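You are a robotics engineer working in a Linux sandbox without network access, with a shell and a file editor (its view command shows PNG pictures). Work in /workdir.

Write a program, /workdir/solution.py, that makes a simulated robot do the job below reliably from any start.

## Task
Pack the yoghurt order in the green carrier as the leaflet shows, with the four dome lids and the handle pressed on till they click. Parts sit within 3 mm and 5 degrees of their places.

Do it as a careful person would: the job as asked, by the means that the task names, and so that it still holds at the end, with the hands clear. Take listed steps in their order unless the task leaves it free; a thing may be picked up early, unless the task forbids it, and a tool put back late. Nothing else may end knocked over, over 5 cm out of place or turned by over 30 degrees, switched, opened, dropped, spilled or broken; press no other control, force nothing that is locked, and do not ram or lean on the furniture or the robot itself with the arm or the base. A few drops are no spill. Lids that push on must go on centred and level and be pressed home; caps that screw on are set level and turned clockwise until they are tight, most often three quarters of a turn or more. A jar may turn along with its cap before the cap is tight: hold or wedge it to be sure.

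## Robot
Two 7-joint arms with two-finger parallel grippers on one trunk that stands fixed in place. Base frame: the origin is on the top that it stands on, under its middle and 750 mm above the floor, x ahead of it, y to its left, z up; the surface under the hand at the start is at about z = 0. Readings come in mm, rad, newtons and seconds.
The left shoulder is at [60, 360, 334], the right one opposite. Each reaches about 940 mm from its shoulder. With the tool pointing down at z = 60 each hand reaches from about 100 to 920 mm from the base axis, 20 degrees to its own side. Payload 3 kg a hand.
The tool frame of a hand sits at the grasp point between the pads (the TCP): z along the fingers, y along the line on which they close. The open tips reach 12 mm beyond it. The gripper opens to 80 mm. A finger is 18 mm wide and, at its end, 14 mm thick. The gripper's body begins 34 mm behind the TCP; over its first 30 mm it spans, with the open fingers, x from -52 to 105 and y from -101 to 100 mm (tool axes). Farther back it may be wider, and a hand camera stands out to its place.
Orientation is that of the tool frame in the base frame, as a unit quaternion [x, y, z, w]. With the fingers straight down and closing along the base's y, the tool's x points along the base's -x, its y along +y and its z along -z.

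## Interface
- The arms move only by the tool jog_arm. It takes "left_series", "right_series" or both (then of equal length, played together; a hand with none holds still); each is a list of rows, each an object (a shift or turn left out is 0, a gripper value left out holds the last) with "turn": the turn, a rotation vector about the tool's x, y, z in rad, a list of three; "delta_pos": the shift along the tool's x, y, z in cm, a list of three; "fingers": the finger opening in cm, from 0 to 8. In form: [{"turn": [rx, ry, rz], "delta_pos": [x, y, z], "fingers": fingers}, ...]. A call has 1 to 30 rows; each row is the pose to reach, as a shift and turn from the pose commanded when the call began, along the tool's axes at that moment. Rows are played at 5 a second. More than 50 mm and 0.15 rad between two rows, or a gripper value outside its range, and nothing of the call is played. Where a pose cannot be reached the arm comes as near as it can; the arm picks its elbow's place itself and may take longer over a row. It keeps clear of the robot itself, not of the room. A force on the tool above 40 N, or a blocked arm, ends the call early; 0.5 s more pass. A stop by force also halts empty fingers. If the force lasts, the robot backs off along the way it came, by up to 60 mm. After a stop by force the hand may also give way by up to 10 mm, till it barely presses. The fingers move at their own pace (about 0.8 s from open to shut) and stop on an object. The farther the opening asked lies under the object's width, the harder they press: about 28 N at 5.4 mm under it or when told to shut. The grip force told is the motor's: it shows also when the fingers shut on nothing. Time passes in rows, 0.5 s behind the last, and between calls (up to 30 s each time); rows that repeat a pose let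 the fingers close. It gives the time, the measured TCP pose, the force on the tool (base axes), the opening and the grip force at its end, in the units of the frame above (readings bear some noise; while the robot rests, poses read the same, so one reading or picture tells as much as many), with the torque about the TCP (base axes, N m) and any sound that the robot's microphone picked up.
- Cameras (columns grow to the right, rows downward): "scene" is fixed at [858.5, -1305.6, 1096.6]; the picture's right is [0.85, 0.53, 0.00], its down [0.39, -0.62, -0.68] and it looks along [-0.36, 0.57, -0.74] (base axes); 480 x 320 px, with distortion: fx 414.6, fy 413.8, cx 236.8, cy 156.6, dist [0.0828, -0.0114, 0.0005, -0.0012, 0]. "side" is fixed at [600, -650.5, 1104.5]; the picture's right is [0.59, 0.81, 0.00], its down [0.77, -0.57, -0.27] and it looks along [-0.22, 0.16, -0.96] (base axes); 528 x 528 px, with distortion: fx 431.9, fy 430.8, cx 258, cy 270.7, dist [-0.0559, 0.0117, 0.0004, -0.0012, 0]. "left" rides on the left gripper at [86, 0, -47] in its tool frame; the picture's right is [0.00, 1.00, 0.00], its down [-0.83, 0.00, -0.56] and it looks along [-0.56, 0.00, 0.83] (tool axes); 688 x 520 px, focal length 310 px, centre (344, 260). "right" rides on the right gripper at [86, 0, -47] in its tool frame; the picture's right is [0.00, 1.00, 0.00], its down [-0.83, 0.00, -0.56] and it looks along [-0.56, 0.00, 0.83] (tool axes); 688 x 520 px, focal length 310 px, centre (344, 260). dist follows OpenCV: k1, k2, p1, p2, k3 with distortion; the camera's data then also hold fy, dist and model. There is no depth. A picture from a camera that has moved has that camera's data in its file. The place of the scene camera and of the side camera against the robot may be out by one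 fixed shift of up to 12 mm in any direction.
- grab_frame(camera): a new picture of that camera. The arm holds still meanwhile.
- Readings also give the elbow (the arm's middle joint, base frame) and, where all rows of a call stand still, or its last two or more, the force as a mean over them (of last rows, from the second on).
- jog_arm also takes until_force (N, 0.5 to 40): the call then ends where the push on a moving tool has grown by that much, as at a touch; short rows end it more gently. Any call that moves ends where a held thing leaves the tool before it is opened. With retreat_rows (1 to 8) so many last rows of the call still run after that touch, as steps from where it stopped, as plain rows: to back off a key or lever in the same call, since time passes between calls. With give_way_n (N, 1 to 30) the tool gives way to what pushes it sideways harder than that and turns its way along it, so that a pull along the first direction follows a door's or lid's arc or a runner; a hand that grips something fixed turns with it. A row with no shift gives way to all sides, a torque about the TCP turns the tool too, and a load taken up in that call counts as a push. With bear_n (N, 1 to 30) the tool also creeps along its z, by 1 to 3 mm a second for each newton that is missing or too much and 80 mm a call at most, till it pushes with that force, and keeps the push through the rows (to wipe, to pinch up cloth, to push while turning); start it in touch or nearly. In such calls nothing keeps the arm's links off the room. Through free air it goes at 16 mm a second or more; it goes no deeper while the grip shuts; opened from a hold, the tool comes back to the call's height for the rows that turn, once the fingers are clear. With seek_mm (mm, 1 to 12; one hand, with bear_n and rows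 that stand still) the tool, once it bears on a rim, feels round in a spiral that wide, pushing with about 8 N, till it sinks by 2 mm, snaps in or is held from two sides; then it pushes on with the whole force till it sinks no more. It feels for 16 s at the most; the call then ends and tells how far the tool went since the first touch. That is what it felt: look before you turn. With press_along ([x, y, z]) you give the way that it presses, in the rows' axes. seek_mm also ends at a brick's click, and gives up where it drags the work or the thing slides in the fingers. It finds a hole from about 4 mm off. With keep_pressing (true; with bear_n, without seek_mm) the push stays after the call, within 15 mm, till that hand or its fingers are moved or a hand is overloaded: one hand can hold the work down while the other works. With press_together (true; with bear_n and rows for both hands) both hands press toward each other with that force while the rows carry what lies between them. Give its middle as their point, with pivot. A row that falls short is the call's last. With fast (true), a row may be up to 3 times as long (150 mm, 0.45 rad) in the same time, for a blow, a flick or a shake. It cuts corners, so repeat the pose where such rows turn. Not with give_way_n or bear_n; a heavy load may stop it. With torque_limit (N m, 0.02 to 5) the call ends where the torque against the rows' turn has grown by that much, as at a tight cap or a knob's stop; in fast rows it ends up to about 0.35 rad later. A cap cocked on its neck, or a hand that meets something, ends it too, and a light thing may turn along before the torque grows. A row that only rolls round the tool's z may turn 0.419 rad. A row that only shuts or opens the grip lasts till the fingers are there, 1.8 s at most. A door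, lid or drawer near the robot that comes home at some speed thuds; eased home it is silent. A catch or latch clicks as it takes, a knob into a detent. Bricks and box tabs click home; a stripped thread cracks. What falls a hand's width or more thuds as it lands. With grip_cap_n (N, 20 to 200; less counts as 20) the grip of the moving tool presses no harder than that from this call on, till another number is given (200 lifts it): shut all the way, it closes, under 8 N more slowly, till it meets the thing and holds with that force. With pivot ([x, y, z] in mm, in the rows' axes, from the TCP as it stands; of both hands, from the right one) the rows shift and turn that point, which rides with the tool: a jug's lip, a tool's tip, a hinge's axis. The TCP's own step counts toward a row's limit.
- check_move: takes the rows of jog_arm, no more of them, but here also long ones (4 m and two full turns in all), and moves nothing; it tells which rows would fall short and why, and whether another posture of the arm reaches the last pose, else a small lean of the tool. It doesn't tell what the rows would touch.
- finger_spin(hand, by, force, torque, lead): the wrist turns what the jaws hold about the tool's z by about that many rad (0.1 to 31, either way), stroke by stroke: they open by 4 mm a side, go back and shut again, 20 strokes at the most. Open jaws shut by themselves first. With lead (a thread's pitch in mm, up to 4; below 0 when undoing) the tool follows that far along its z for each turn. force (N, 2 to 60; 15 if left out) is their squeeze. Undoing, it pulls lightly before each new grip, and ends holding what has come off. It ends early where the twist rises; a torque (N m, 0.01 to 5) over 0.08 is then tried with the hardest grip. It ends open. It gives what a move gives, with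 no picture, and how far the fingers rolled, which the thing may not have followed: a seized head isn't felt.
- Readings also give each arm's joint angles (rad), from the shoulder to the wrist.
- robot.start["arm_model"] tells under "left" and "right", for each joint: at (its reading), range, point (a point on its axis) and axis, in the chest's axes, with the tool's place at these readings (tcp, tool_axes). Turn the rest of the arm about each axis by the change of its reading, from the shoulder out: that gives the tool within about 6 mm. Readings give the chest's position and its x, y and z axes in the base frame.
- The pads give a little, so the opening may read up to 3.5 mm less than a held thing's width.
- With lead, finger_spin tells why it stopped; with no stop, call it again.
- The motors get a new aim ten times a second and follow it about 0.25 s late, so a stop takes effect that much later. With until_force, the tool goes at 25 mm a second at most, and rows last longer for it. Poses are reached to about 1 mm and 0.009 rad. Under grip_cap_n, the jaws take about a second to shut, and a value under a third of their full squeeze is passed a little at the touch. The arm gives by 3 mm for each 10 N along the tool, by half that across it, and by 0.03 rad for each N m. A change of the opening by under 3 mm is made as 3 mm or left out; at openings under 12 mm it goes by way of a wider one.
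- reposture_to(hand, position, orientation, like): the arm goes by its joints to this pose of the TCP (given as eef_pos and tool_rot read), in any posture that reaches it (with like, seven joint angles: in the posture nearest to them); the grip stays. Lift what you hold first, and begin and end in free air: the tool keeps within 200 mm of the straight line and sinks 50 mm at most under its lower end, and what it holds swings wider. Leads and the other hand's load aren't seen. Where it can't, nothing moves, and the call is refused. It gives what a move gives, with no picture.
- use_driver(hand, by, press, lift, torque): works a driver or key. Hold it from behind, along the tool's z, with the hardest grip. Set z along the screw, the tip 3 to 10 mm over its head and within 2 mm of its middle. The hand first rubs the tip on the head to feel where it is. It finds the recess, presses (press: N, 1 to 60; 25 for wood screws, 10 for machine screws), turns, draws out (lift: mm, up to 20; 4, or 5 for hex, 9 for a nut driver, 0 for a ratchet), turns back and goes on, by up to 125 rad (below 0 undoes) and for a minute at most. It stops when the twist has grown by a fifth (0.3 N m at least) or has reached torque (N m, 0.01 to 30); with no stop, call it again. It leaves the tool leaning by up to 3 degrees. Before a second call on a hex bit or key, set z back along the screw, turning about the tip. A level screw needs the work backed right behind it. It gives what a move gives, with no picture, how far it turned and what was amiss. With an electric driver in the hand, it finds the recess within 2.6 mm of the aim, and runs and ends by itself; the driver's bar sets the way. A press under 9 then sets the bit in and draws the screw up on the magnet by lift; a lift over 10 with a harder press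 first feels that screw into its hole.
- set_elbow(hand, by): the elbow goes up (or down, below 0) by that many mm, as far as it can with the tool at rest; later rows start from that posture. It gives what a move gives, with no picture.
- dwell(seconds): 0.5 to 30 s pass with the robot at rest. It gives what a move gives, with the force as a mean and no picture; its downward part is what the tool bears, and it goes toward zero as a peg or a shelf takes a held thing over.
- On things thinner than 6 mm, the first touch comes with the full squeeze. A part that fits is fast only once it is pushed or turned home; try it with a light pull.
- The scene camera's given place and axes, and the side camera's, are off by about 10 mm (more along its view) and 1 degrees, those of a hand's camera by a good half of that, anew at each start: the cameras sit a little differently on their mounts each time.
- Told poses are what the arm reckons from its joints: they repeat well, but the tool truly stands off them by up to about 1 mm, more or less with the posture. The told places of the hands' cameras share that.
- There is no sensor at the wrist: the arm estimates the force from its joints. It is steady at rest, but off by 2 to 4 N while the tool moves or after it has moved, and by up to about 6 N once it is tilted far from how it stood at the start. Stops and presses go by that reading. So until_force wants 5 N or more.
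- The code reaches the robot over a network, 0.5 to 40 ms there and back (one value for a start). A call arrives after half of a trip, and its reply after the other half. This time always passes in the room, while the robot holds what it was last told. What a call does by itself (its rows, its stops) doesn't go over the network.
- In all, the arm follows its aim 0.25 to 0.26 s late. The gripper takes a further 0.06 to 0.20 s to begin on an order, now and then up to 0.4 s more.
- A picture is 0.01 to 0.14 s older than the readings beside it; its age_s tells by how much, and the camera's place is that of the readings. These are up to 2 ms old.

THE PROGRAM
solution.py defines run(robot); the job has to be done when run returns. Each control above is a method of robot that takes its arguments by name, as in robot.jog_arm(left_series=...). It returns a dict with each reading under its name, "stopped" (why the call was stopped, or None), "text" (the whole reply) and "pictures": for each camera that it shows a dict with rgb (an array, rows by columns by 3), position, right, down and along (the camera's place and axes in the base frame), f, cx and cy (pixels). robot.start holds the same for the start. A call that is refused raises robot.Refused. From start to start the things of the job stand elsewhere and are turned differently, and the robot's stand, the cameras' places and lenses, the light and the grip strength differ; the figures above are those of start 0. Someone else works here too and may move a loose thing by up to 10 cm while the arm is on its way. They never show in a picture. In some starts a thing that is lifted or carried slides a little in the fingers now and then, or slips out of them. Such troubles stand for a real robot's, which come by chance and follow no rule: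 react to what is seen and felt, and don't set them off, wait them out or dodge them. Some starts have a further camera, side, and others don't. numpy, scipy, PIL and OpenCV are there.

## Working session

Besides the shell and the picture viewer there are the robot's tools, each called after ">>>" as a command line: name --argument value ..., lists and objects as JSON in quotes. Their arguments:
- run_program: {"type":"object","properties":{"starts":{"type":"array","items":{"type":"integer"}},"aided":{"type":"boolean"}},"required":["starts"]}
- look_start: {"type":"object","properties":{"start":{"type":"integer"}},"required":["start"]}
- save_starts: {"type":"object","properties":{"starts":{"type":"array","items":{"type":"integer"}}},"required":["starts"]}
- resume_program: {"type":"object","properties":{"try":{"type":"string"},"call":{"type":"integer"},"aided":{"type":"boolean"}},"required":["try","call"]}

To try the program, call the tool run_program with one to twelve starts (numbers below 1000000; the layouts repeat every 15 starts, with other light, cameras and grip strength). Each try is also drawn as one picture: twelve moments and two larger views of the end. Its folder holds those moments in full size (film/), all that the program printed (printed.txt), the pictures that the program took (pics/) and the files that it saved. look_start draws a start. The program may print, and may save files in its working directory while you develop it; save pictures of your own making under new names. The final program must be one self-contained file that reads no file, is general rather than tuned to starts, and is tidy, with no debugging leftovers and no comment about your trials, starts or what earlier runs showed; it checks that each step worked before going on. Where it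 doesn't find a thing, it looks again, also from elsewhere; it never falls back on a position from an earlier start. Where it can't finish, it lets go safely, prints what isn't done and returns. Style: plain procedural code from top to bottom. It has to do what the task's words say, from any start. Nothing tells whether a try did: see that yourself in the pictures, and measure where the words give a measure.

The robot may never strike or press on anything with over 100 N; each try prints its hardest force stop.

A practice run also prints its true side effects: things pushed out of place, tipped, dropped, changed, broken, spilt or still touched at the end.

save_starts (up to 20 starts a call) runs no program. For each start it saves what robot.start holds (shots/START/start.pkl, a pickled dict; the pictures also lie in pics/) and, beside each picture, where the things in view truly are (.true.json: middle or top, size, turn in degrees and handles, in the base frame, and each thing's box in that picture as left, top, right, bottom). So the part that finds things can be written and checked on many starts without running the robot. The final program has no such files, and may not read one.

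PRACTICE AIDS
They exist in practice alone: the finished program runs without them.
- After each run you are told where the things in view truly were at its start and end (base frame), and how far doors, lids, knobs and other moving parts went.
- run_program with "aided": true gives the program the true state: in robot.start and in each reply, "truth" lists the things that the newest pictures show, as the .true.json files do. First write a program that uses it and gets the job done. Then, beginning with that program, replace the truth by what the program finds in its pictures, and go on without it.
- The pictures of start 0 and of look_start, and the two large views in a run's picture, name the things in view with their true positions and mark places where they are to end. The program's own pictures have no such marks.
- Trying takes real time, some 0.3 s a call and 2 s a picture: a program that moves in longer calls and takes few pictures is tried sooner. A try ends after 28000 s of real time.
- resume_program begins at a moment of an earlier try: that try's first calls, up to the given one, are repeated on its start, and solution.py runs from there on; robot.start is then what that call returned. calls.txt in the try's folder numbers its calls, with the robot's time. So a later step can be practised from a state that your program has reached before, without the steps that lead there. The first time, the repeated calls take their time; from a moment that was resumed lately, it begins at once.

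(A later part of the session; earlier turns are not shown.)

```bash
cd /workdir; cat src/g_find.py
```

```text
# ---------------------------------------------------------------- finding things

CELL = 2.0
MAP_X, MAP_Y = np.arange(40, 700, CELL), np.arange(-1100, 150, CELL)
YAWS = np.radians(np.arange(0, 180, 3))
COUNTS = {"leaflet": 1, "carrier": 1, "rack": 1, "handle": 1, "spoon": 4,
          "pot": 4, "honey": 2, "berry": 2, "granola": 2, "lid": 4}
LEAST_SCORE = {"carrier": 0.4, "rack": 0.4, "handle": 0.3, "spoon": 0.27,
               "pot": 0.36, "honey": 0.28, "berry": 0.28, "granola": 0.28, "lid": 0.25}

# Where else a round part may come to stand when it falls: at which level, and whether upside down.
LANDINGS = {"pot": [(42, False), (MAT_TOP, True)], "honey": [(42, False)]}
LANDINGS["berry"] = LANDINGS["granola"] = LANDINGS["lid"] = [(42, False), (70, False), (MAT_TOP - 2, True), (42, True)]

# A part's colour, and circles (radius, height) on which it shows.
COLOURS = {"pot": ("blue", [(25.1, 37), (26.2, 48)]), "honey": ("amber", [(17.1, 8), (17.1, 27)]),
           "berry": ("purple", [(12, 21.7), (21, 21.7)]), "granola": ("brown", [(12, 21.7), (21, 21.7)])}
CARRIER_COLOUR = np.array([0.54, 1, 0.74])  # in neutral light


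def hue_is(world, colour, name):
    """Which of the RGB values have a part's colour, once the light's cast is taken out."""
    red, green, blue = np.moveaxis(colour * world["balance"] + 4.0, -1, 0)
    if name == "green":
        return (green > 1.25 * red) & (green > 1.05 * blue)
    if name == "blue":
        return (red < 0.84 * green) & (blue > 0.95 * green)
    if name == "purple":
        return (red > 1.25 * green) & (blue > 1.15 * green)
    return (red > 1.12 * green) & (blue < (0.53 if name == "amber" else 0.85) * green)


def colours_at(world, view, points, others):
    """The colours of those points that a view shows."""
    return sample(view["colour"], project(world, view, points)[None])[0][in_sight(world, view, points, others)]


def balance_colours(world, carrier, views):
    length, width, top, _ = BLOCKS["carrier"]
    border = carried(carrier["pose"], rectangle(0, 0, top, length / 2 - 8, width / 2 - 8, 8)[0])
    colour = np.median(np.vstack([colours_at(world, view, border, []) for view in views]), 0)
    world["balance"] = CARRIER_COLOUR * colour[1] / colour


def from_above(world, views, level, feature):
    """The mean over the views of a feature of the table's map, with all taken to lie at one level."""
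    points = grid(MAP_X, MAP_Y, [level]).reshape(len(MAP_X), len(MAP_Y), 3)
    total, count = 0, 0.3
    for view in views:
        places = project(world, view, points)
        eye = camera_pose(world, view)[:3, 3]
        valid = sample(view["free"], places) * (norm(points - eye) < 1.75 * (eye[Z] - level))
        total, count = total + valid * feature(sample(view["colour"], places)), count + valid
    return total / count


def edge_directions(colour):
    """Edges as complex numbers: twice their normal's angle, with a length from 0 to 1."""
    root = np.sqrt(colour + 8)
    slope = cv2.Sobel(root, -1, 0, 1) + 1j * cv2.Sobel(root, -1, 1, 0)
    return (slope ** 2).sum(2) / ((np.abs(slope) ** 2).sum(2) + 2.5)


def peaks(score, count, apart):
    """Places and values of the highest peaks of a map."""
    score = score.astype(np.float32)
    top = score >= cv2.dilate(score, np.ones((int(2 * apart / CELL) + 1,) * 2, np.uint8))
    i, j = np.nonzero(top & (score > 1e-3))
    order = np.argsort(-score[i, j])[:count]
    return [(MAP_X[i[k]], MAP_Y[j[k]], score[i[k], j[k]]) for k in order]


def search(image, points, values, yaws, count, apart=20):
    """Poses (x, y, yaw) where a pattern of points with values best matches a map.

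    A complex map and values hold edge directions, which turn with the pattern.
    """
    half = int(norm(points[:, :2]).max() / CELL) + 5
    scores = []
    for yaw in yaws:
        cells = np.round(carried(turn(Z, yaw), points)[:, :2] / CELL).astype(int) + half
        pattern = np.zeros((2 * half + 1,) * 2, complex)
        np.add.at(pattern, tuple(cells.T), values * (np.exp(2j * yaw) if np.iscomplexobj(values) else 1))
        scores.append(sum(
            cv2.filter2D(part(image).astype(np.float32), -1, cv2.GaussianBlur(part(pattern).copy(), (0, 0), 0.9),
                         borderType=cv2.BORDER_CONSTANT) for part in (np.real, np.imag)[:1 + np.iscomplexobj(values)]))
    turned = np.take(yaws, np.argmax(scores, 0))
    return [(x, y, turned[np.searchsorted(MAP_X, x), np.searchsorted(MAP_Y, y)])
            for x, y, _ in peaks(np.max(scores, 0), count, apart)]


def directions(ways):
    return -(ways[:, X] + 1j * ways[:, Y]) ** 2


def carrier_guesses(world, views):
    """Where the map shows a green top with pockets."""
    length, width, top, openings = BLOCKS["carrier"]
    green = from_above(world, views, MAT_TOP + top, lambda colour: hue_is(world, colour, "green"))
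    points = grid(span(-141, 141, CELL), span(-101, 101, CELL), [0])
    values = np.where((np.abs(points[:, :2]) < [length / 2, width / 2]).all(1), 1.0, -1.0)
    for x, y, radius in openings[:6]:
        values[norm(points[:, :2] - [x, y]) < radius] = 0
    return [shift(x, y, MAT_TOP) @ turn(Z, yaw) for x, y, yaw in search(green, points, values, YAWS, 1)]


def rack_guesses(world, views):
    length, width, top, _ = BLOCKS["rack"]
    points, ways = rectangle(0, 0, 0, length / 2, width / 2, CELL)
    image = from_above(world, views, MAT_TOP + top, edge_directions)
    return [shift(x, y, MAT_TOP) @ turn(Z, yaw) for x, y, yaw in search(image, points, directions(ways), YAWS, 8)]


def flipped(kind):
    """Turns a part upside down where it stands."""
    return shift(z=HEIGHTS[kind]) @ turn(Y, np.pi)


def standing_guesses(world, views, kind, level, count, upside_down=False):
    """Where the map shows a circle like the upper end of a part that stands at a level."""
    points, ways = circle(0, 0, 0, PROFILES[kind][0 if upside_down else -1][0], 90)
    image = from_above(world, views, level + HEIGHTS[kind], edge_directions)
    return [shift(x, y, level) @ (flipped(kind) if upside_down else np.eye(4))
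            for x, y, _ in search(image, points, directions(ways), [0.0], count)]


def lying_guesses(world, views, kind):
    """Poses on its side, all round each patch of the part's colour."""
    name, circles = COLOURS[kind]
    radius, offset = np.mean(circles, 0)
    image = from_above(world, views, radius + 5, lambda colour: hue_is(world, colour, name))
    return [shift(x, y, radius + 5) @ turn(Z, yaw) @ turn(Y, np.radians(lean)) @ shift(z=-offset)
            for x, y, share in peaks(cv2.GaussianBlur(image, (0, 0), 4), 10, 40) if share > 0.15
            for yaw in np.arange(8) * np.pi / 4 for lean in (55, 85)]


def line_rays(world, view):
    """The rays to both ends of each straight line in a picture."""
    grey = np.sqrt(255 * view["colour"].mean(-1)).astype(np.uint8)
    ends = cv2.createLineSegmentDetector().detect(grey)[0].reshape(-1, 2, 2)
    focal, middle = view["lens"]
    ends = (ends[norm(ends[:, 1] - ends[:, 0]) > 22] - middle) / focal
    return np.insert(ends, Z, 1, -1) @ camera_pose(world, view)[:3, :3].T


def support(world, view, points, ways):
    """For each set of edge points with their directions, the share that a view bears out."""
    places = project(world, view, points)
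    along = project(world, view, points + ways) - places
    u, v = np.moveaxis(along / (norm(along)[..., None] + 1e-9), -1, 0)
    a, b, c = np.moveaxis(sample(view["tensor"], places), -1, 0)
    return (np.maximum(4 * (v * v * a - 2 * u * v * b + u * u * c) - 3 * (a + c), 0) / (a + c + 10)).mean(-1)


def stray_lines(world, views):
    """The ends of straight edges in space that are on no known thing, those best borne out first."""
    eyes, rays = [camera_pose(world, view)[:3, 3] for view in views], [line_rays(world, view) for view in views]
    lines = []
    for i, j in np.argwhere(~np.eye(len(views), dtype=bool)):
        planes = np.cross(rays[j][:, 0], rays[j][:, 1])
        depths = planes @ (eyes[j] - eyes[i]) / (rays[i] @ planes.T + 1e-9)
        ends = (eyes[i] + np.swapaxes(depths, 1, 2)[..., None] * rays[i][:, None]).reshape(-1, 2, 3)
        lengths = norm(ends[:, 1] - ends[:, 0])
        lines.append(ends[(np.abs(ends[..., Z] - 90) < 92).all(1) & (lengths > 35) & (lengths < 112)])
    lines = world["random"].permutation(np.concatenate(lines))[:30000]
    lines = lines[world["tree"].query(lines)[0].max(1) > 9]
    ways = lines[:, 1:] - lines[:, :1]
    points = lines[:, :1] + np.linspace(0.05, 0.95, 14)[:, None] * ways
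    chosen = []
    for ends in lines[np.argsort(-sum(support(world, view, points, ways / 100) for view in views))[:1000]]:
        if all(norm(ends.mean(0) - other.mean(0)) > 6 for other in chosen):
            chosen.append(ends)
    return chosen[:60]


def fallen_flat_guesses(world, views, kind):
    """Poses of a flat part that put one of its long edges on a stray line."""
    loop = mirrored(PLATES[kind][1])
    own = [line_frame(a, b) for a, b in zip(loop, np.roll(loop, -1, 0)) if norm(b - a) > 50]
    points, ways = polygon(loop, 5 if kind == "handle" else 2.5)
    guessed = []
    for a, b in stray_lines(world, views):
        poses = (np.array([line_frame(a, b), line_frame(b, a)])[:, None, None]
                 @ turn(Z, np.radians(np.arange(0, 360, 10)))[:, None] @ np.linalg.inv(own)).reshape(-1, 4, 4)
        turned_ways = ways @ np.swapaxes(poses[:, :3, :3], 1, 2)
        shares = sum(support(world, view, carried(poses, points), turned_ways) for view in views)
        guessed.append((shares.max(), poses[np.argmax(shares)]))
    return [pose for _, pose in sorted(guessed, key=lambda guess: -guess[0])[:15]]


def rack_seats(world, kind):
    return [("rack", side * x, side * y, 4) for side in (1, -1) for x, y in RACK_SLOTS[kind] if things_of(world, "rack")]


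def seat_pose(world, seat):
    """A seat is the kind of its block and a place in that block's frame."""
    return things_of(world, seat[0])[0]["pose"] @ shift(*seat[1:])


def block_of(thing):
    """The carrier or the rack, if the thing sits in one."""
    return thing.get("seat", [None])[0]


def usual_guesses(world, views, kind):
    """Guesses at a thing where such things stand, each with its spread and the score that it needs."""
    least = LEAST_SCORE[kind]
    if kind in BLOCKS:
        poses = (carrier_guesses if kind == "carrier" else rack_guesses)(world, views)
        return [dict(kind=kind, pose=pose, spread=[6, 6, 2, 0, 0, 2], least=least) for pose in poses]
    if kind in PLATES:
        return [dict(kind=kind, pose=seat_pose(world, seat), seat=seat, spread=[1.5] * 6, least=least)
                for seat in rack_seats(world, kind)]
    return [dict(kind=kind, pose=pose, spread=[4, 4, 3, 9, 9, 0], least=least)
            for pose in standing_guesses(world, views, kind, MAT_TOP - 2, 40)]


def toppled_guesses(world, views, kind):
    poses = lying_guesses(world, views, kind) if kind in ("pot", "honey") else []
    return [dict(kind=kind, pose=pose, spread=[5, 5, 6, 11, 11, 0], least=LEAST_SCORE[kind]) for pose in poses]


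def dropped_guesses(world, views, kind):
    """Guesses at a part that may have landed any way: on the mat, on the carrier, or in one of its seats."""
    if kind in BLOCKS:
        return usual_guesses(world, views, kind)
    least = 1.25 * LEAST_SCORE[kind]
    guessed = usual_guesses(world, views, kind) + toppled_guesses(world, views, kind)
    if kind in PLATES:
        raised_seats = [shift(z=z) @ thing["pose"] for thing in guessed for z in (13, 26)]
        guessed += [dict(kind=kind, pose=pose, spread=[3, 3, 4, 4, 4, 10], least=0.66 if kind == "spoon" else 0.5)
                    for pose in raised_seats + fallen_flat_guesses(world, views, kind)]
    else:
        guessed += [dict(kind=kind, pose=pose, spread=[4, 4, 3, 9, 9, 0], least=least)
                    for level, upside_down in LANDINGS[kind]
                    for pose in standing_guesses(world, views, kind, level, 12, upside_down)]
    return guessed + [dict(kind=kind, pose=seat_pose(world, seat), seat=seat, spread=[1, 1, 1, 1, 1, 0], least=least)
                      for step in STEPS for other, seat in open_seats(world, step) if other == kind and kind not in CLICKING]


def shown_colours(world, thing, views, circles):
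    """The colours that the views show on some circles of a round part, where these face the camera."""
    points = np.vstack([circle(0, 0, z, r, 24)[0] for r, z in circles])
    normals = np.where(points[:, 2:] > HEIGHTS[thing["kind"]], [0, 0, 1], points * [1, 1, 0] / norm(points[:, :2])[:, None])
    colours = [np.zeros((0, 3))]
    for view in views:
        rays = (np.linalg.inv(thing["pose"]) @ camera_pose(world, view))[:3, 3] - points
        facing = points[(normals * rays).sum(1) > 0.4 * norm(rays)]
        if len(facing):
            colours.append(colours_at(world, view, carried(thing["pose"], facing), neighbours(world, thing)))
    return np.vstack(colours)


def colour_share(world, thing, views):
    """How much of the part's coloured area shows that colour; a third if the views show none of the area."""
    if thing["kind"] not in COLOURS:
        return 1.0
    name, circles = COLOURS[thing["kind"]]
    hits = hue_is(world, shown_colours(world, thing, views, circles), name)
    return (hits.sum() + 1) / (len(hits) + 3)


def cap_end_first(world, jar, views):
    """A honey jar with its frame the right way up: the gold cap is less red than the honey."""
    redness = []
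    for level in (5, 40):
        colours = shown_colours(world, jar, views, [(17, level)]) + 8
        redness.append(np.log(colours[:, 0] / colours[:, 1]).mean() if len(colours) else np.nan)
    trace("redness", np.array(redness) * 100)
    if redness[1] > redness[0] + 0.04:
        return fit(world, dict(jar, pose=jar["pose"] @ flipped("honey")), views, small_spread(jar))
    return jar


def views_of(world, views, point, most=6):
    """The views that show a point best."""
    around = point + np.array([[0, 0, 0], [15, 15, 0], [-15, -15, 0]])
    seeing = [view for view in views if in_sight(world, view, around, []).all()]
    return sorted(seeing, key=lambda view: norm(camera_pose(world, view)[:3, 3] - point))[:most]


def things_of(world, kind):
    return [thing for thing in world["things"] if thing["kind"] == kind]


def missing(world, kind):
    return COUNTS[kind] - len(things_of(world, kind))


def gap_to(thing, points):
    """How far the nearest of some points is outside a thing; below 0 it is inside."""
    planes = HULLS[thing["kind"]] @ np.linalg.inv(thing["pose"])
    return (points @ planes[:, :3].T + planes[:, 3]).max(-1).min()


def place_is_taken(world, thing):
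    """Whether a known thing has this one's seat, or else is in the middle of it, or the other way round."""
    if "seat" in thing:
        return not open_seats(world, [(thing["kind"], thing["seat"])])
    return any(gap_to(outer, centre(inner)) < (0 if outer["kind"] in BLOCKS else 8)
               for other in world["things"] for outer, inner in ((other, thing), (thing, other)))


def unrest(world, thing):
    """How far a loose part is from a pose that it can rest in: it would float, or reach into something."""
    if thing["kind"] in BLOCKS or "seat" in thing:
        return 0
    points = carried(thing["pose"], SURFACES[thing["kind"]])
    floats, sinks = points[:, Z].min() - (0 if is_aslant(thing) else MAT_TOP), -points[:, Z].min()
    for other in neighbours(world, thing):
        floats = min(floats, gap_to(other, points))
        if other["kind"] not in BLOCKS and "lid" not in (thing["kind"], other["kind"]):
            sinks = max(sinks, -gap_to(other, points) - 6)
    return max(floats, sinks)


def merit(world, thing):
    return thing["score"] - max(unrest(world, thing) - 2, 0) / 40


def is_aslant(thing):
    return thing["kind"] in PROFILES and 55 < abs(tilt(thing["pose"]) - 90) < 86.5


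def refit(world, thing, views, spread):
    """Fits a thing again. A part on the mat is also tried level, and leaning every way as on the mat's edge."""
    fits = [fit(world, thing, views, spread)]
    x, y, z = centre(thing) - [0, 0, HEIGHTS[thing["kind"]] / 2]
    if thing["kind"] in PROFILES and "seat" not in thing and abs(tilt(thing["pose"]) - 90) > 55 and z < 25:
        poses = [shift(x, y, MAT_TOP), *(shift(x, y, 5.5) @ turn(Z, np.radians(np.arange(0, 360, 72))) @ turn(Y, 0.18))]
        way_up = flipped(thing["kind"]) if is_upside_down(thing) else np.eye(4)
        fits += [fit(world, dict(thing, pose=pose @ way_up), views, [3.5, 3.5, 1, 4, 4, 0]) for pose in poses]
    return max(fits, key=lambda seen: merit(world, seen))


def find_kind(world, views, kind, guesses):
    """Adds the missing things of one kind that the views show near the guesses."""
    found = []
    for thing in guesses(world, views, kind) if missing(world, kind) else []:
        near = views_of(world, views, centre(thing))
        if len(near) > 1 and not place_is_taken(world, thing) and colour_share(world, thing, near) > 0.12:
            thing = fit(world, thing, near, thing["spread"])
            if thing["score"] > 0.6 * thing["least"]:
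                thing = refit(world, thing, near, np.multiply(thing["spread"], 0.6))
                found += [thing] * int(merit(world, thing) > thing["least"] and colour_share(world, thing, near) > 0.2)
    found.sort(key=lambda thing: -merit(world, thing) - 0.1 * (block_of(thing) == "rack"))
    trace("cands", kind, [(round(float(merit(world, t)), 2), *centre(t).round().astype(int).tolist(), int(tilt(t["pose"])), *t.get("seat", [])[:1]) for t in found[:8]]) if found else 0
    for thing in found:
        if missing(world, kind) and not place_is_taken(world, thing):
            near = views_of(world, views, centre(thing))
            world["things"].append(cap_end_first(world, thing, near) if kind == "honey" else thing)


def triangulated(world, first, second):
    """Points in space from the features that two views share."""
    sift = cv2.SIFT_create(contrastThreshold=0.02)
    (spots, marks), (other_spots, other_marks) = [
        sift.detectAndCompute(cv2.cvtColor(view["rgb"], cv2.COLOR_RGB2GRAY), view["free"]) for view in (first, second)]
    pairs = [a for a, b in cv2.BFMatcher().knnMatch(marks, other_marks, 2) if a.distance < 0.8 * b.distance]
    if not pairs:
        return np.zeros((0, 3))
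    places = np.array([[spots[pair.queryIdx].pt, other_spots[pair.trainIdx].pt] for pair in pairs])
    rays = (places - first["lens"][1]) / first["lens"][0]
    cameras = [np.linalg.inv(camera_pose(world, view))[:3] for view in (first, second)]
    points = cv2.triangulatePoints(*cameras, rays[:, 0].T, rays[:, 1].T)
    points = (points[:3] / points[3]).T
    return points[norm(project(world, first, points) - places[:, 0]) < 1]


def find_leaflet(world, views):
    """Adds the leaflet's stand: the sloping plane with the most printed features, fitted to its lines."""
    points = np.vstack([triangulated(world, view, other) for i, view in enumerate(views) for other in views[:i][-3:]])
    points = points[(points[:, Z] > 70) & (points[:, Z] < 300) & (np.abs(points[:, X]) < 400)]
    best = []
    for yaw in np.radians(np.arange(-40, 41)):
        levels = points @ (turn(Z, yaw) @ turn(Y, LEAFLET_SLOPE))[:3, Z]
        for level in levels:
            on_plane = np.abs(levels - level) < 3.5
            if on_plane.sum() > len(best):
                best, foot = points[on_plane], turn(Z, yaw) @ shift(levels[on_plane].mean() / np.sin(LEAFLET_SLOPE))
    if len(best) > 15:
        guessed = [dict(kind="leaflet", pose=foot @ shift(y=np.median(best @ foot[:3, Y]) + y)) for y in range(-120, 121, 20)]
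        near = sorted(views, key=lambda view: norm(view["tool"][:3, 3] - centre(guessed[6])))[:8]
        found = [fit(world, thing, near, [2, 7, 0, 0, 0, 0.7], others=[]) for thing in guessed]
        trace("leaflet", len(best), [(round(t["score"], 2), t["points"], int(t["pose"][Y, 3])) for t in found])
        world["things"].append(max(found, key=lambda thing: thing["score"]))
```

```bash
cd /workdir; cat src/h_plan.py src/i_see.py
```

```text
# ---------------------------------------------------------------- planning grips and ways

# Ways to grip a part: the turn about its axis, how high over its foot the fingertips end, its width
# there, the opening to take it with, and a cost.
GRIPS = {
    "pot": [(0, 35, 54, 76, 0)],
    "berry": [(0, 11, 50, 70, 0)],
    "granola": [(0, 11, 50, 70, 0)],
    "lid": [(0, 10.5, 58, 78, 0)],
    "honey": [(0, 26, 33, 54, 0), (0, 35, 33, 54, 1)],
    "spoon": [(90, 75, 23, 36, 0), (0, 80, 2, 20, 3)],
    "handle": [(0, 118, 4, 24, 0)],
}

# For a part that is upside down: how far past its foot the fingertips end, its width there, and the opening.
FOOT_GRIPS = {"pot": (22, 46, 70), "berry": (14, 57, 76), "granola": (14, 57, 76), "lid": (13, 62, 80), "honey": (18, 34, 54)}

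# Where on its axis a part that has fallen over may be gripped.
SIDE_LEVELS = {"pot": (44, 30), "honey": (34, 24)}
LYING = {"pot": 84, "honey": 90, "spoon": 90}  # the tilt at which a part lies

# How deep a part goes into its seat, and how far short of that it may be let go.
SEAT_DEPTH = {"pot": 30, "berry": 8, "granola": 8, "lid": 18, "honey": 22, "spoon": 28, "handle": 26}
DROPS = {"pot": (0, 8), "honey": (0, 6, 12, 17, 21), "spoon": (0, 8, 16)}
PICK_HOVER, PLACE_HOVER, LOOSE = 60, 25, 9


def refresh_obstacles(world):
    world["cloud"] = cloud_of([thing for thing in world["things"] if thing is not world["held"]])
    world["tree"] = cKDTree(world["cloud"])


def cloud_of(things):
    """Points on the things and on the arm's own foot."""
    foot = [circle(*SHOULDER[:2], z, 72, 30)[0] for z in span(0, 260, 16)]
    return np.vstack(foot + [carried(thing["pose"], SURFACES[thing["kind"]]) for thing in things])


def moving_boxes(world):
    boxes = hand_boxes(finger_gap(world))
    if world["held"] is None:
        return boxes
    points = carried(world["in_hand"], SURFACES[world["held"]["kind"]])
    return np.concatenate([boxes, [[points.min(0), points.max(0)]]])


def spins(kind):
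    """The turns about its own axis after which a part looks the same."""
    return turn(Z, np.radians(np.arange(0, 360, 180 if kind in PLATES else 15)))


def side_grip(level, lean, back):
    return shift(z=level) @ pointing_down(0, lean) @ shift(z=-back)


def top_grip(tips, yaw, lean):
    return shift(z=tips + 12 * np.cos(np.radians(lean)) + 9 * abs(np.sin(np.radians(lean)))) @ pointing_down(yaw, lean)


def pinch_grip(lean):
    """Takes a lying spoon by the edges of its bowl, with the lowest corner of each fingertip."""
    side, corner = np.sign(lean), 9 * np.sign(90 - abs(lean))
    return shift(0, 3 * side, 83) @ pointing_down(90, lean) @ shift(-side * corner, 0, -12)


def is_upside_down(part):
    return part["kind"] in PROFILES and tilt(part["pose"]) > 140


def grips(part):
    """The grips on a part, cheapest first, each with the tool's pose in the part's frame."""
    kind, found = part["kind"], []
    if is_upside_down(part):
        depth, width, opening = FOOT_GRIPS[kind]
        return [dict(pose=turn(X, np.pi) @ top_grip(-depth, 0, lean), width=width, opening=opening, cost=abs(lean) / 20)
                for lean in (0, 10, -10, 20, -20, 30)]
    for yaw, tips, width, opening, cost in GRIPS[kind]:
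        for lean in range(-30, 71, 10):
            hard_to_see = (kind in PLATES and lean > 35) * (12 if yaw == 90 and lean > 45 else 2)
            found.append(dict(pose=top_grip(tips, yaw, lean), width=width, opening=opening,
                              cost=cost + abs(lean - 3) / 20 + hard_to_see))
    if kind == "spoon" and tilt(part["pose"]) > 35:
        found += [dict(found[0], pose=pinch_grip(lean), opening=32, cost=abs(lean) / 10 + 6 * (lean > 0), feels=True)
                  for lean in (-30, -40, -50, -60, -75, -90, 65, 75, 90)]
    if kind in SIDE_LEVELS and tilt(part["pose"]) > 35:
        for level, lean, back in grid(SIDE_LEVELS[kind], [-100, -85, -70, -45, -40, 50, 55, 60, 75, 90], [0, 6]):
            found.append(dict(found[0], pose=side_grip(level, lean, back), cost=abs(lean) / 20 + (6 - back) / 12))
    return sorted(found, key=lambda grip: grip["cost"])


def levelled(part):
    """A part's pose; a round one is turned about its axis till its y is level."""
    pose = part["pose"]
    return pose if part["kind"] in PLATES else pose @ turn(Z, np.arctan2(pose[Z, Y], pose[Z, X]))


def raised(tools, height):
    """Tool poses moved upward, as far as that goes without a shift along the line of closing."""
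    up = [0, 0, 1] - tools[..., Z, Y, None] * tools[..., :3, Y]
    return shift(*np.moveaxis(height * up / norm(up)[..., None], -1, 0)) @ tools


def best_reach(world, tools, gap, hover, cloud, floor, limit):
    """Of some tool poses the one best reached from above: its cost, index and hover posture."""
    boxes = hand_boxes(gap)
    lowest = carried(tools, box_corners(boxes).reshape(-1, 3))[..., Z].min(-1)
    cloud = cloud[norm(cloud - tools[0, :3, 3]) < 420]
    best = limit, None, None
    for i in np.flatnonzero((lowest > floor + 1) & (tilt(tools) > 105) & (np.abs(tools[:, Z, Y]) < 0.5)):
        if hand_room(tools[i], boxes, cloud, -np.inf) < 1.5:
            continue
        path = np.array([raised(tools[i], share * hover) for share in (1, 0.5, 0.25, 0)])
        joints, cost = best_posture(world, path[[0, 3]], world["reading"]["right_joint angles"])
        if cost < best[0]:
            room = hand_room(path, boxes, cloud, -np.inf).min()
            cost += max(12 - room, 0) ** 2 / 20 + world["random"].uniform(0, world["doubt"])
            if room > 1.5 and cost < best[0]:
                best = cost, i, joints
    return best


def plan_pick(world, part, grip, limit):
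    tools = levelled(part) @ spins(part["kind"]) @ grip["pose"]
    cloud = cloud_of([thing for thing in world["things"] if thing is not part])
    floor = np.clip(carried(part["pose"], SURFACES[part["kind"]])[:, Z].min() + 3, 3, MAT_TOP)
    cost, i, joints = best_reach(world, tools, grip["opening"], PICK_HOVER, cloud, floor, limit)
    return None if i is None else dict(cost=cost, part=part, grip=grip, tool=tools[i], joints=joints)


def plan_place(world, part, grip, goals, limit):
    """The best way to bring a part, held like this, to one of the goals."""
    kind, best = part["kind"], None
    for goal in goals:
        block = block_of(goal)
        cloud = cloud_of([thing for thing in world["things"] if thing is not part and not (block and (
            thing["kind"] == block or norm(thing["pose"][:2, 3] - goal["poses"][0, :2, 3]) < 10))])
        floor = MAT_TOP + HEIGHTS.get(block, 0)
        for drop in DROPS.get(kind, (0,)) if block else (0,):
            poses = shift(z=drop) @ goal["poses"]
            hover = SEAT_DEPTH[kind] - drop + PLACE_HOVER if block else PICK_HOVER
            extra = goal["cost"] + drop / 12 + (drop / 15) ** 2
            if extra < limit:
                cost, i, joints = best_reach(world, poses @ grip["pose"], grip["width"] + LOOSE, hover, cloud, floor,
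                                             limit - extra)
                if i is not None:
                    limit = cost + extra
                    best = dict(cost=limit, goal=goal, pose=poses[i], drop=drop, hover=hover, joints=joints)
    return best


def plan_transfer(world, part, goals, limit):
    """The best pick of a part that lets it be brought to one of the goals."""
    best = None
    for grip in grips(part):
        pick = grip["cost"] + 1 < limit and plan_pick(world, part, grip, limit - grip["cost"] - 0.5)
        place = pick and plan_place(world, part, grip, goals, limit - grip["cost"] - pick["cost"])
        if place:
            limit = grip["cost"] + pick["cost"] + place["cost"]
            best = dict(pick, place=place, cost=limit)
    return best


def seat_goal(world, kind, seat):
    return dict(seat=seat, poses=seat_pose(world, seat) @ spins(kind), cost=0)


def open_seats(world, seats):
    filled = [thing.get("seat") for thing in world["things"]]
    return [(kind, seat) for kind, seat in seats if seat not in filled]


def spare_spots(world, part, shoulder):
    """The middles of the roomiest free places on the mat that are handy for an arm."""
    others = cKDTree(cloud_of([thing for thing in world["things"] if thing is not part])[:, :2])
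    spots = grid(MAP_X[::8], MAP_Y[::8])
    spots = spots[(spots @ world["mat"][:, :2].T + world["mat"][:, 2]).max(1) < -25]
    room = others.query(spots)[0]
    worth = np.minimum(room, 130) - np.abs(norm(spots - shoulder[:2]) - 480) / 4
    chosen = []
    for i in np.argsort(-worth):
        if room[i] > 50 and all(norm(spots[i] - other) > 70 for other in chosen):
            chosen.append(spots[i])
    return chosen


def spare_goals(world, part):
    """Goals where a part can be left to be taken again: in the rack, on its foot, or else lying with its top to the arm."""
    kind = part["kind"]
    goals = [seat_goal(world, kind, seat) for other, seat in open_seats(world, world["slots"]) if other == kind]
    for spot in spare_spots(world, part, SHOULDER)[:3]:
        if kind in PROFILES:
            goals.append(dict(poses=shift(*spot, MAT_TOP) @ spins(kind), cost=0))
        if kind in LYING:
            inward = np.arctan2(SHOULDER[Y] - spot[Y], SHOULDER[X] - spot[X])
            lying = turn(Y, np.radians(LYING[kind])) @ turn(Z, np.pi / 2 * (kind == "spoon")) @ shift(z=-HEIGHTS[kind] / 2)
            level = MAT_TOP - carried(lying, SURFACES[kind])[:, Z].min()
            poses = shift(*spot, level) @ turn(Z, inward + np.radians([0, 30, -30, 60, -60])) @ lying
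            righting = dict(pose=pinch_grip(-40) if kind == "spoon" else side_grip(SIDE_LEVELS[kind][0], 60, 6),
                            opening=GRIPS[kind][0][3])
            goals += [dict(poses=pose @ turn(Z, [0, np.pi]), cost=15) for pose in poses
                      if plan_pick(world, dict(part, pose=pose), righting, 6)]
    return goals


def unpacked(world, kind):
    return [thing for thing in things_of(world, kind) if block_of(thing) != "carrier"]


def plan_next(world, kind, seat):
    """The best plan to fill a seat; or else to move a part to where it can be gripped better, or to turn it over."""
    parts = sorted(unpacked(world, kind), key=lambda part: tilt(part["pose"]) > 35)
    best = None
    for part in parts:
        if not is_upside_down(part):
            best = plan_transfer(world, part, [seat_goal(world, kind, seat)], best["cost"] if best else 30) or best
    for part in parts:
        if best is None and is_upside_down(part):
            picks = [plan_pick(world, part, grip, 30) for grip in grips(part)]
            best = min(filter(None, picks), key=lambda pick: pick["cost"] + pick["grip"]["cost"], default=None)
        elif best is None and not block_of(part):
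            best = plan_transfer(world, part, spare_goals(world, part), 55)
    return best
# ---------------------------------------------------------------- looking about

SURVEY = [((x, y, 20), 375, (y - SHOULDER[Y]) / 14, lean)
          for x, lean, way in ((230, 48, 1), (480, 28, -1)) for y in range(-880, 0, 160)[::way]]
# Ways to look at a place: the distance, the yaw and the lean.
STEEP, LOW, BEHIND = [(290, 0, 34), (290, 70, 25), (290, -80, 25)], [(300, -20, 55), (280, 40, 65)], [(310, 170, -8)]


def look_at(world, target, distance, yaw, lean):
    """A list with a view of a point from about that way; empty if the arm can't take one."""
    for farther, turned, leaned in sorted(grid([0, 60], [0, 25, -25, 60, -60, 180], [0, 15, -15, -35]),
                                          key=lambda change: np.abs(change) @ [0.5, 0.6, 1]):
        aim = CAMERA @ [0, -0.12 * (distance + farther), distance + farther, 1]
        tool = shift(*target) @ pointing_down(yaw + turned, lean + leaned) @ shift(*-aim[:3])
        if hand_room(tool, moving_boxes(world), world["cloud"], max(world["floor"], 100)) > 20:
            joints, cost = best_posture(world, tool[None], world["reading"]["right_joint angles"])
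            if cost < 5 and np.abs(joints[4]) < 2 and travel(world, joints):
                return [look(world)]
    return []


def survey(world, twist=0):
    """Views of the whole table."""
    return [view for target, distance, yaw, lean in SURVEY for view in look_at(world, target, distance, yaw + twist, lean)]


def look_around(world, target, ways, twist=0):
    return [view for distance, yaw, lean in ways for view in look_at(world, target, distance, yaw + twist, lean)]


def calibrate(world, views, twist):
    """Finds the carrier, and from views all round it where the camera sits on the hand."""
    world["mount"] = CAMERA
    for pose in carrier_guesses(world, views):
        around = look_around(world, pose[:3, 3] + [0, 0, HEIGHTS["carrier"]], STEEP + BEHIND + LOW[:1], twist)
        if len(around) > 2:
            carrier = fit(world, dict(kind="carrier", pose=pose), around[:1], [8, 8, 6, 0, 0, 2])
            carrier["pose"][Z, 3] = MAT_TOP
            views += around
            for share in (1, 0.4):
                carrier = fit(world, carrier, views_of(world, views, centre(carrier), 10),
                              share * np.array([6, 6, 0, 0, 0, 1]), mount_spread=share * np.array([4, 4, 7, 0.5, 0.5, 0.5]))
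            trace("calibrated", carrier["score"], carrier["pose"][:3, 3], between(CAMERA, world["mount"]))
            if carrier["score"] > 0.45:
                world["things"].append(carrier)
                balance_colours(world, carrier, around)
                return True
    return False


def find_missing(world, views, guessers=(usual_guesses, toppled_guesses)):
    if missing(world, "leaflet"):
        find_leaflet(world, views)
    for kind in LEAST_SCORE:
        for guesses in guessers:
            find_kind(world, views, kind, guesses)
    refresh_obstacles(world)


def take_stock(world):
    """Looks over the table till all things are found, and tells whether the job can begin."""
    for twist in (0, 30, -30):
        views = survey(world, twist)
        if things_of(world, "carrier") or calibrate(world, views, twist):
            find_missing(world, views)
        if not things_of(world, "spoon") + things_of(world, "handle"):
            world["things"] = [thing for thing in world["things"] if thing["kind"] != "rack"]
        trace("stock", twist, {kind: missing(world, kind) for kind in COUNTS if missing(world, kind)})
        if not any(missing(world, kind) for kind in COUNTS):
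            break
    if missing(world, "carrier") or missing(world, "leaflet"):
        return False
    on_mat = [carried(thing["pose"], SURFACES[thing["kind"]])[:, :2] for thing in world["things"]
              if tilt(thing["pose"]) < 4 and abs(thing["pose"][Z, 3] - MAT_TOP) < 4]
    world["mat"], world["floor"] = hull_planes(np.vstack(on_mat)), MAT_TOP
    world["slots"] = [(thing["kind"], thing["seat"]) for thing in world["things"] if block_of(thing)]
    for thing in [thing for thing in world["things"] if is_aslant(thing)]:
        trace("aslant", thing["kind"], centre(thing), tilt(thing["pose"]), thing["score"])
        views = look_around(world, centre(thing), STEEP[1:] + LOW)
        update_things(world, views)
        find_missing(world, views)
        trace("aslant", thing["kind"], centre(thing), tilt(thing["pose"]), thing["score"])
    return True


def is_there(world, thing, views, share=0.75):
    score = thing["score"] / LEAST_SCORE[thing["kind"]]
    return score > 1.5 or score > share and colour_share(world, thing, views) > 0.12


def forget(world, thing):
    world["things"] = [other for other in world["things"] if other is not thing]


def follow(world, kind, views, search_too=False):
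    """Moves the carrier or the rack, with all in it, to where the views show it, and tells whether they do."""
    for block in things_of(world, kind):
        seen = fit(world, block, views, small_spread(block))
        if search_too and not is_there(world, seen, views, 1):
            anew = dict(world, things=[])
            find_kind(anew, views, kind, usual_guesses)
            seen = (anew["things"] or [seen])[0]
            if seen["pose"][:3, X] @ block["pose"][:3, X] < 0:
                seen["pose"] = seen["pose"] @ turn(Z, np.pi)
        trace(kind, seen["score"], seen["points"], (seen["pose"] - block["pose"])[:3, 3])
        if is_there(world, seen, views):
            move = seen["pose"] @ np.linalg.inv(block["pose"])
            for thing in world["things"]:
                if thing is block or block_of(thing) == kind:
                    thing["pose"] = move @ thing["pose"]
            return True
    return False


def update_things(world, views):
    """Checks the loose things that the views show, and forgets those that are gone."""
    for thing in world["things"]:
        near = views_of(world, views, centre(thing))
        if len(near) < 2 or thing["kind"] == "leaflet" or block_of(thing) == "carrier" or thing is world["held"]:
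            continue
        if thing["kind"] in BLOCKS:
            follow(world, thing["kind"], near, True)
            continue
        seen = refit(world, thing, near, small_spread(thing))
        if is_there(world, seen, near, 0.9):
            thing.update(seen)
        elif seen["points"] > 30:
            trace("gone", thing["kind"], centre(thing), seen["score"])
            forget(world, thing)
    refresh_obstacles(world)


def unexplained(world, view):
    """A view without the edges of the known things."""
    kept = np.ones_like(view["free"])
    for thing in world["things"]:
        eye = (np.linalg.inv(thing["pose"]) @ camera_pose(world, view))[:3, 3]
        points = carried(thing["pose"], edges(thing["kind"], eye)[0])
        for u, v in project(world, view, points)[in_sight(world, view, points, neighbours(world, thing))]:
            cv2.circle(kept, (round(u), round(v)), 4, 0, -1)
    return dict(view, tensor=view["tensor"] * kept[..., None])


def find_dropped(world, views):
    if any(missing(world, kind) for kind in LEAST_SCORE):
        find_missing(world, [unexplained(world, view) for view in views], [dropped_guesses])


def look_again(world, place, kind):
    """Looks round a place, and then over the whole table, till no thing of the kind is missing."""
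    twist = world["random"].uniform(-25, 25)
    views = look_around(world, [*place[:2], 30], STEEP, twist)
    update_things(world, views)
    if missing(world, kind):
        views += look_around(world, [*place[:2], 30], LOW, twist)
    find_dropped(world, views)
    if missing(world, kind):
        views += survey(world, twist)
        update_things(world, views)
        find_dropped(world, views)
        world["vain_searches"] += missing(world, kind) > 0


def small_spread(thing):
    if thing["kind"] in BLOCKS:
        return [2, 2, 1, 0, 0, 0.7]
    if thing["kind"] in PLATES:
        return [0.7] * 6 if block_of(thing) else [2] * 6
    return [2.5, 2.5, 1.8, 3, 3, 0]
```

```bash
cd /workdir; cat src/j_do.py src/k_job.py
```

```text
# ---------------------------------------------------------------- taking and placing a part

TOUCH = 8
CLICKING, PRESSES = ("lid", "handle"), (22, 30)
HANDOVER = shift(540, -75, 300) @ turn(X, -np.pi / 2) @ turn(Z, np.pi / 2)  # a part's pose between the two hands


def holds(world):
    if world["held"] is None or world["reading"]["right_finger_force"] < 1.5:
        return False
    width = world["grip"]["width"]
    return 0.75 * width - 1 < finger_gap(world) < width + 6


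def let_go(world, gap, height):
    set_fingers(world, gap)
    world["held"] = None
    glide(world, raised(world["aim"], height), 15, until_force=20)
    refresh_obstacles(world)


def see_held(world, view):
    """Measures how the part sits in the fingers, where it may slide and turn. A lid goes oval there."""
    part, bare, tool = world["held"], [dict(view, held=[])], view["tool"]
    if not is_flat(world["grip"]):
        squash = max(1 - finger_gap(world) / 59, 0) * (part["kind"] == "lid")
        shape = np.diag([1 + 0.18 * squash, 1 - squash, 1, 1])
        rock, bias = (2, 1) if part["kind"] == "spoon" else (0.7, 1.4)
        poses = tool @ turn(Y, np.radians([0, 5, -5, 10, -10, 18, -18])) @ world["in_hand"] @ shape
        before = scored(world, dict(part, pose=poses[0]), bare, [])
        seen = fit(world, before, bare, [1.5, 0.5, 1.5, rock, 2, rock], tool, [])
        slid = best_fit(world, part, poses, bare, [3, 0.6, 3, rock, 3.5, rock], tool, [])
        if slid["score"] * min(slid["points"] / (seen["points"] + 1), 1) > bias * seen["score"] + 0.03:
            seen = slid
        seen["pose"] = seen["pose"] @ np.linalg.inv(shape)
        trace("held", before["score"], seen["score"], seen["points"], *turned(np.linalg.inv(view["tool"]) @ seen["pose"], world["in_hand"], part), finger_gap(world), world["reading"]["right_finger_force"], truth(world, seen), "SLID" * (seen is slid))
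        if seen["points"] > 14 and seen["score"] > max(0.3, before["score"] + 0.12 * (part["kind"] in PLATES)):
            world["in_hand"] = np.linalg.inv(tool) @ seen["pose"]
    part["pose"] = tool @ world["in_hand"]
    trace("   in hand", truth(world, part))


def is_flat(grip):
    """Whether a grip is on the faces of a flat part, so that the camera sees the part edge-on."""
    return grip["width"] < 10


def pick(world, plan):
    """Takes a part and lifts it, and tells whether it is in the hand."""
    part, grip = plan["part"], plan["grip"]
    part["pose"] = plan["tool"] @ np.linalg.inv(grip["pose"])
    set_fingers(world, grip["opening"])
    if not travel(world, plan["joints"]):
        return False
    for height in (32, 0):
        view = look(world)
        if block_of(part):
            follow(world, block_of(part), [view])
        seen = fit(world, part, [view], [0, 0.7, 0, 0.7, 0, 0.3] if is_flat(grip) else small_spread(part))
        trace("see", seen["score"], seen["points"], centre(seen) - centre(part), tilt(seen["pose"]), truth(world, seen))
        if part["kind"] == "lid" and height:
            inverse = fit(world, dict(part, pose=part["pose"] @ flipped("lid")), [view], [4, 4, 4, 10, 10, 0])
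            if inverse["score"] > max(seen["score"] + 0.05, LEAST_SCORE["lid"]):
                trace("other way up", inverse["score"], tilt(inverse["pose"]))
                part.update(inverse)
                return False
        if not is_there(world, seen, [view], 0.5 if part["kind"] in PLATES else 0.8):
            let_go(world, grip["opening"], 5 if height else PICK_HOVER - 32)
            return False
        part.update(seen)
        target = raised(part["pose"] @ grip["pose"], height)
        glide(world, target, 8, until_force=TOUCH + 2)
        if norm(between(world["aim"], target)[0]) > 4:
            let_go(world, grip["opening"], 40)
            return False
    if "feels" in grip:
        glide(world, shift(z=-9) @ target, 1, until_force=TOUCH - 2)
        trace("felt", tool_pose(world)[Z, 3] - target[Z, 3], world["reading"]["right_contact_force"])
    set_fingers(world, 0)
    world.update(held=part, grip=grip, in_hand=np.linalg.inv(world["aim"]) @ part["pose"])
    trace("gripped", finger_gap(world), world["reading"]["right_finger_force"])
    if not holds(world):
        let_go(world, grip["opening"], PICK_HOVER)
        return False
    part.pop("seat", None)
    refresh_obstacles(world)
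    glide(world, raised(world["aim"], PICK_HOVER), 12)
    trace("lifted", finger_gap(world), world["reading"]["right_finger_force"])
    if holds(world):
        see_held(world, look(world))
    return holds(world)


def bring(world, goals):
    """Carries the held part till it hovers over a goal, and gives the plan for setting it there."""
    for attempt in range(4):
        plan = plan_place(world, world["held"], dict(world["grip"], pose=np.linalg.inv(world["in_hand"])), goals, 45)
        trace("bring", plan and (round(plan["cost"], 1), plan["drop"], plan["joints"]))
        if plan and travel(world, plan["joints"]) and holds(world):
            return dict(plan, in_hand=world["in_hand"])
        if plan is None or not holds(world):
            break
        world["doubt"] += 2
    return None


def aim_at_seat(world, seat, view):
    """Where the view puts a seat: in the carrier, or on what is packed below it."""
    pose = seat_pose(world, seat)
    below = [thing for thing in world["things"] if thing.get("seat", ())[:3] == seat[:3]]
    if below:
        top = max(below, key=lambda thing: thing["seat"][3])
        seen = fit(world, top, [view], [1, 1, 0.5, 0, 0, 0])
        trace("below", seen["score"], seen["points"], centre(seen) - centre(top), (top["pose"] - pose)[:2, 3])
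        if seen["score"] > 0.3 and seen["points"] > 25:
            top["pose"] = seen["pose"]
        pose[:2, 3] = top["pose"][:2, 3]
    return pose


def line_up(world, plan, height, nudge=0):
    """Looks at the held part and its seat, and moves it to a height over the seat.

    A nudge is an angle by which the part's foot is swung. Gives the tool's pose for the part to be
    home; None if the part or the seat's block is gone, or if the part has turned since the plan was made.
    """
    view = look(world)
    if not holds(world):
        return None
    see_held(world, view)
    if not follow(world, block_of(plan["goal"]), [view]) or norm(between(plan["in_hand"], world["in_hand"])[1]) > 0.1:
        return None
    stance = np.linalg.inv(plan["goal"]["poses"][0]) @ plan["pose"]
    target = aim_at_seat(world, plan["goal"]["seat"], view) @ stance @ np.linalg.inv(turn(Y, nudge) @ world["in_hand"])
    glide(world, shift(z=height) @ target, 8, until_force=TOUCH + 2)
    return target


def push_home(world, target, clicking):
    """Lowers the held part into its seat, and tells whether it went all the way, or else clicked."""
    clicks = world["clicks"]
    glide(world, shift(z=3 * clicking) @ target, 2.5, until_force=TOUCH)
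    trace("inserted", tool_pose(world)[Z, 3] - target[Z, 3], world["reading"]["right_contact_force"], finger_gap(world))
    if not clicking:
        return tool_pose(world)[Z, 3] - target[Z, 3] < 4.5 and holds(world)
    for force in PRESSES:
        if world["clicks"] == clicks and tool_pose(world)[Z, 3] - target[Z, 3] < (12 if force == PRESSES[0] else 6):
            glide(world, shift(z=-force / 2 - 3) @ target, 1, until_force=force)
            trace("pressed", force, tool_pose(world)[Z, 3] - target[Z, 3], world["reading"]["right_contact_force"], finger_gap(world))
            glide(world, tool_pose(world), 3)
    return world["clicks"] > clicks


def insert(world, plan):
    """Puts the held part into its seat, and tells whether it went home. A flat part may have to feel for its slot."""
    kind = world["held"]["kind"]
    entry = SEAT_DEPTH[kind] - plan["drop"] + 6
    nudges = [0, 0]
    if kind in PLATES:
        step = 3.5 / world["grip"]["pose"][Z, 3]
        nudges += [side * angle for angle in np.arange(step, 0.3 if is_flat(world["grip"]) else 1.5 * step, step)
                   for side in (1, -1)]
    if line_up(world, plan, entry) is None:
        return False
    for nudge in nudges:
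        target = line_up(world, plan, entry, nudge)
        if target is None:
            return False
        if push_home(world, target, kind in CLICKING and block_of(plan["goal"]) == "carrier"):
            world["held"]["pose"] = shift(z=-plan["drop"]) @ target @ turn(Y, nudge) @ world["in_hand"]
            return True
        glide(world, shift(z=entry + 4) @ target, 6)
    return False


def sits_in(world, part, seat):
    off = between(seat_pose(world, seat), part["pose"])[0]
    slack = 4.5 if part["kind"] in PLATES else 3
    return norm(off[:2]) < slack and abs(off[Z]) < slack and tilt(part["pose"]) < 5


def confirm(world, part, seat):
    """Looks whether a part that was let go sits in its seat."""
    for second_look in (False, True):
        views = look_around(world, centre(part), STEEP) if second_look else [look(world)]
        if views and follow(world, seat[0], views):
            seen = fit(world, part, views, small_spread(part))
            trace("confirm", seen["score"], seen["points"], between(seat_pose(world, seat), seen["pose"])[0], tilt(seen["pose"]), truth(world, seen))
            if is_there(world, seen, views) and sits_in(world, seen, seat):
                part["pose"][:2, 3] = seen["pose"][:2, 3]
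                return True
    return False


def set_aside(world):
    """Sets the held part down on the mat or in the rack, if it can."""
    part = world["held"]
    plan = bring(world, spare_goals(world, part))
    if plan and block_of(plan["goal"]):
        seat_held(world, plan["goal"]["seat"])
    elif plan:
        see_held(world, look(world))
        target = plan["pose"] @ np.linalg.inv(world["in_hand"])
        glide(world, shift(z=8) @ target, 8, until_force=TOUCH + 2)
        if glide(world, shift(z=-12) @ target, 1.5, until_force=TOUCH - 2):
            glide(world, shift(z=PICK_HOVER) @ target, 8)
        else:
            part["pose"] = tool_pose(world) @ world["in_hand"]
            trace("set aside", centre(part), tilt(part["pose"]))
            let_go(world, world["grip"]["opening"], PICK_HOVER)


def hand_over(world, grip):
    """Lets the left hand take the held part by a grip, and tells whether it has it."""
    part = world["held"]
    joints, _ = best_posture(world, HANDOVER[None] @ np.linalg.inv(world["in_hand"]), world["reading"]["right_joint angles"])
    if joints is None or not travel(world, joints) or not holds(world):
        return False
    see_held(world, look(world))
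    taking = part["pose"] @ turn(Z, -np.pi / 2) @ grip["pose"]
    set_fingers(world, grip["opening"], "left")
    if glide_left(world, taking @ shift(z=-70)) and glide_left(world, taking, 6, until_force=TOUCH + 2):
        set_fingers(world, 0, "left")
        trace("left grip", world["reading"]["left_finger_gap"], finger_gap(world))
        if world["reading"]["left_finger_gap"] > 0.7 * grip["width"]:
            set_fingers(world, world["grip"]["opening"])
            world["held"] = None
        else:
            set_fingers(world, grip["opening"], "left")
    glide_left(world, taking @ shift(z=-170), 20)
    return world["held"] is None


def turn_over(world):
    """Hands a part that is held by its foot to the left hand, which stands it upright on the mat."""
    part = world["held"]
    grip = grips(dict(part, pose=np.eye(4)))[0]
    tools = [shift(*spot, MAT_TOP) @ turn(Z, yaw) @ grip["pose"] for spot in spare_spots(world, part, LEFT_SHOULDER)
             for yaw in (0, -0.5, 0.5, -1) if norm(spot - LEFT_SHOULDER[:2]) < 750]
    tools = [tool for tool in tools if hand_room(tool, hand_boxes(grip["opening"]), world["cloud"], 0) > 12]
    trace("turn over", len(tools))
    if tools and hand_over(world, grip):
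        look_at(world, (400, -750, 20), 375, 0, 30)
        for tool in tools[:5]:
            if glide_left(world, shift(z=220) @ tool, 25):
                break
        down = tool_pose(world, "left")
        down[Z, 3] = tool[Z, 3]
        glide_left(world, shift(z=15) @ down, 20, until_force=TOUCH + 4)
        glide_left(world, shift(z=-12) @ down, 1.5, until_force=TOUCH - 2)
        part["pose"] = tool_pose(world, "left") @ np.linalg.inv(grip["pose"])
        set_fingers(world, grip["opening"], "left")
    park_left_arm(world)


def seat_held(world, seat):
    """Puts the held part into a seat and lets go, and tells whether it sits there."""
    part = world["held"]
    for attempt in range(3):
        place = bring(world, [seat_goal(world, part["kind"], seat)])
        if place and insert(world, place):
            let_go(world, world["grip"]["width"] + LOOSE, place["hover"])
            clicked = part["kind"] in CLICKING and seat[0] == "carrier"
            if clicked or confirm(world, part, seat):
                part["seat"] = seat
            break
        if not place or not holds(world):
            break
        glide(world, shift(z=PLACE_HOVER) @ world["aim"], 8)
        look_again(world, seat_pose(world, seat)[:3, 3], seat[0])
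    return "seat" in part


def transfer(world, kind, seat):
    """One try at filling a seat. A part that can't go there at once is moved to a better place."""
    plan = plan_next(world, kind, seat)
    if plan is None:
        trace("no plan", kind)
        parts = unpacked(world, kind)
        return look_again(world, centre(parts[0]) if parts else seat_pose(world, seat)[:3, 3], kind)
    part = plan["part"]
    trace("PLAN", kind, seat[1:3], centre(part), tilt(part["pose"]), "cost", plan["cost"], "lean", np.degrees(np.arctan2(plan["grip"]["pose"][Z, X], -plan["grip"]["pose"][Z, Z])), "w", plan["grip"]["width"], "feels" * ("feels" in plan["grip"]), "drop", plan.get("place", {}).get("drop"), "place" in plan and plan["place"]["goal"].get("seat") == seat)
    if pick(world, plan):
        if "place" not in plan:
            turn_over(world)
        elif plan["place"]["goal"].get("seat") == seat and seat_held(world, seat):
            return
        for attempt in range(3):
            if holds(world):
                set_aside(world)
        if holds(world):
            glide(world, shift(z=-world["aim"][Z, 3]) @ world["aim"], 5, until_force=TOUCH)
    if world["held"]:
        trace("LOST", finger_gap(world), world["reading"]["right_finger_force"], tool_pose(world)[:3, 3])
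        part["pose"] = tool_pose(world) @ world["in_hand"]
        let_go(world, world["grip"]["opening"], 20)
        forget(world, part)
    look_again(world, centre(part), kind)
# ---------------------------------------------------------------- the job

# The leaflet's steps: each part's kind and its seat.
STEPS = [
    [("pot", ("carrier", x, y, 4)) for x, y in POT_POCKETS],
    [("berry" if x * y > 0 else "granola", ("carrier", x, y, 56.3)) for x, y in POT_POCKETS],
    [("lid", ("carrier", x, y, 60.5)) for x, y in POT_POCKETS],
    [("honey", ("carrier", x, y, 12.5)) for x, y in HONEY_POCKETS],
    [("spoon", ("carrier", x, y, 6)) for x, y in SPOON_SLOTS],
    [("handle", ("carrier", 0, 0, 8))],
]


def pack(world):
    """Goes through the leaflet's steps. Seats near the arm's foot are hardest, so they come first."""
    for step in STEPS:
        for kind, seat in sorted(step, key=lambda item: norm(seat_pose(world, item[1])[:2, 3] - SHOULDER[:2])):
            for attempt in range(7):
                if open_seats(world, [(kind, seat)]) and world["vain_searches"] < 3:
                    world["doubt"] = attempt / 2
                    transfer(world, kind, seat)
        if open_seats(world, step):
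            return


def run(robot):
    world = dict(robot=robot, reading=robot.start, clicks=0, doubt=0, vain_searches=0, floor=160, things=[], held=None,
                 refused=[], balance=np.ones(3), random=np.random.default_rng(0))
    world["aim"] = tool_pose(world)
    refresh_obstacles(world)
    glide(world, shift(z=max(330 - world["aim"][Z, 3], 0)) @ world["aim"])
    glide(world, shift(x=max(300 - world["aim"][X, 3], 0)) @ world["aim"])
    if park_left_arm(world) and take_stock(world):
        pack(world)
        look_at(world, centre(things_of(world, "carrier")[0]), 380, 0, 34)
    left = [kind for step in STEPS for kind, _ in open_seats(world, step)]
    print("Not packed: " + ", ".join(left) if left else "The order is packed.")
```

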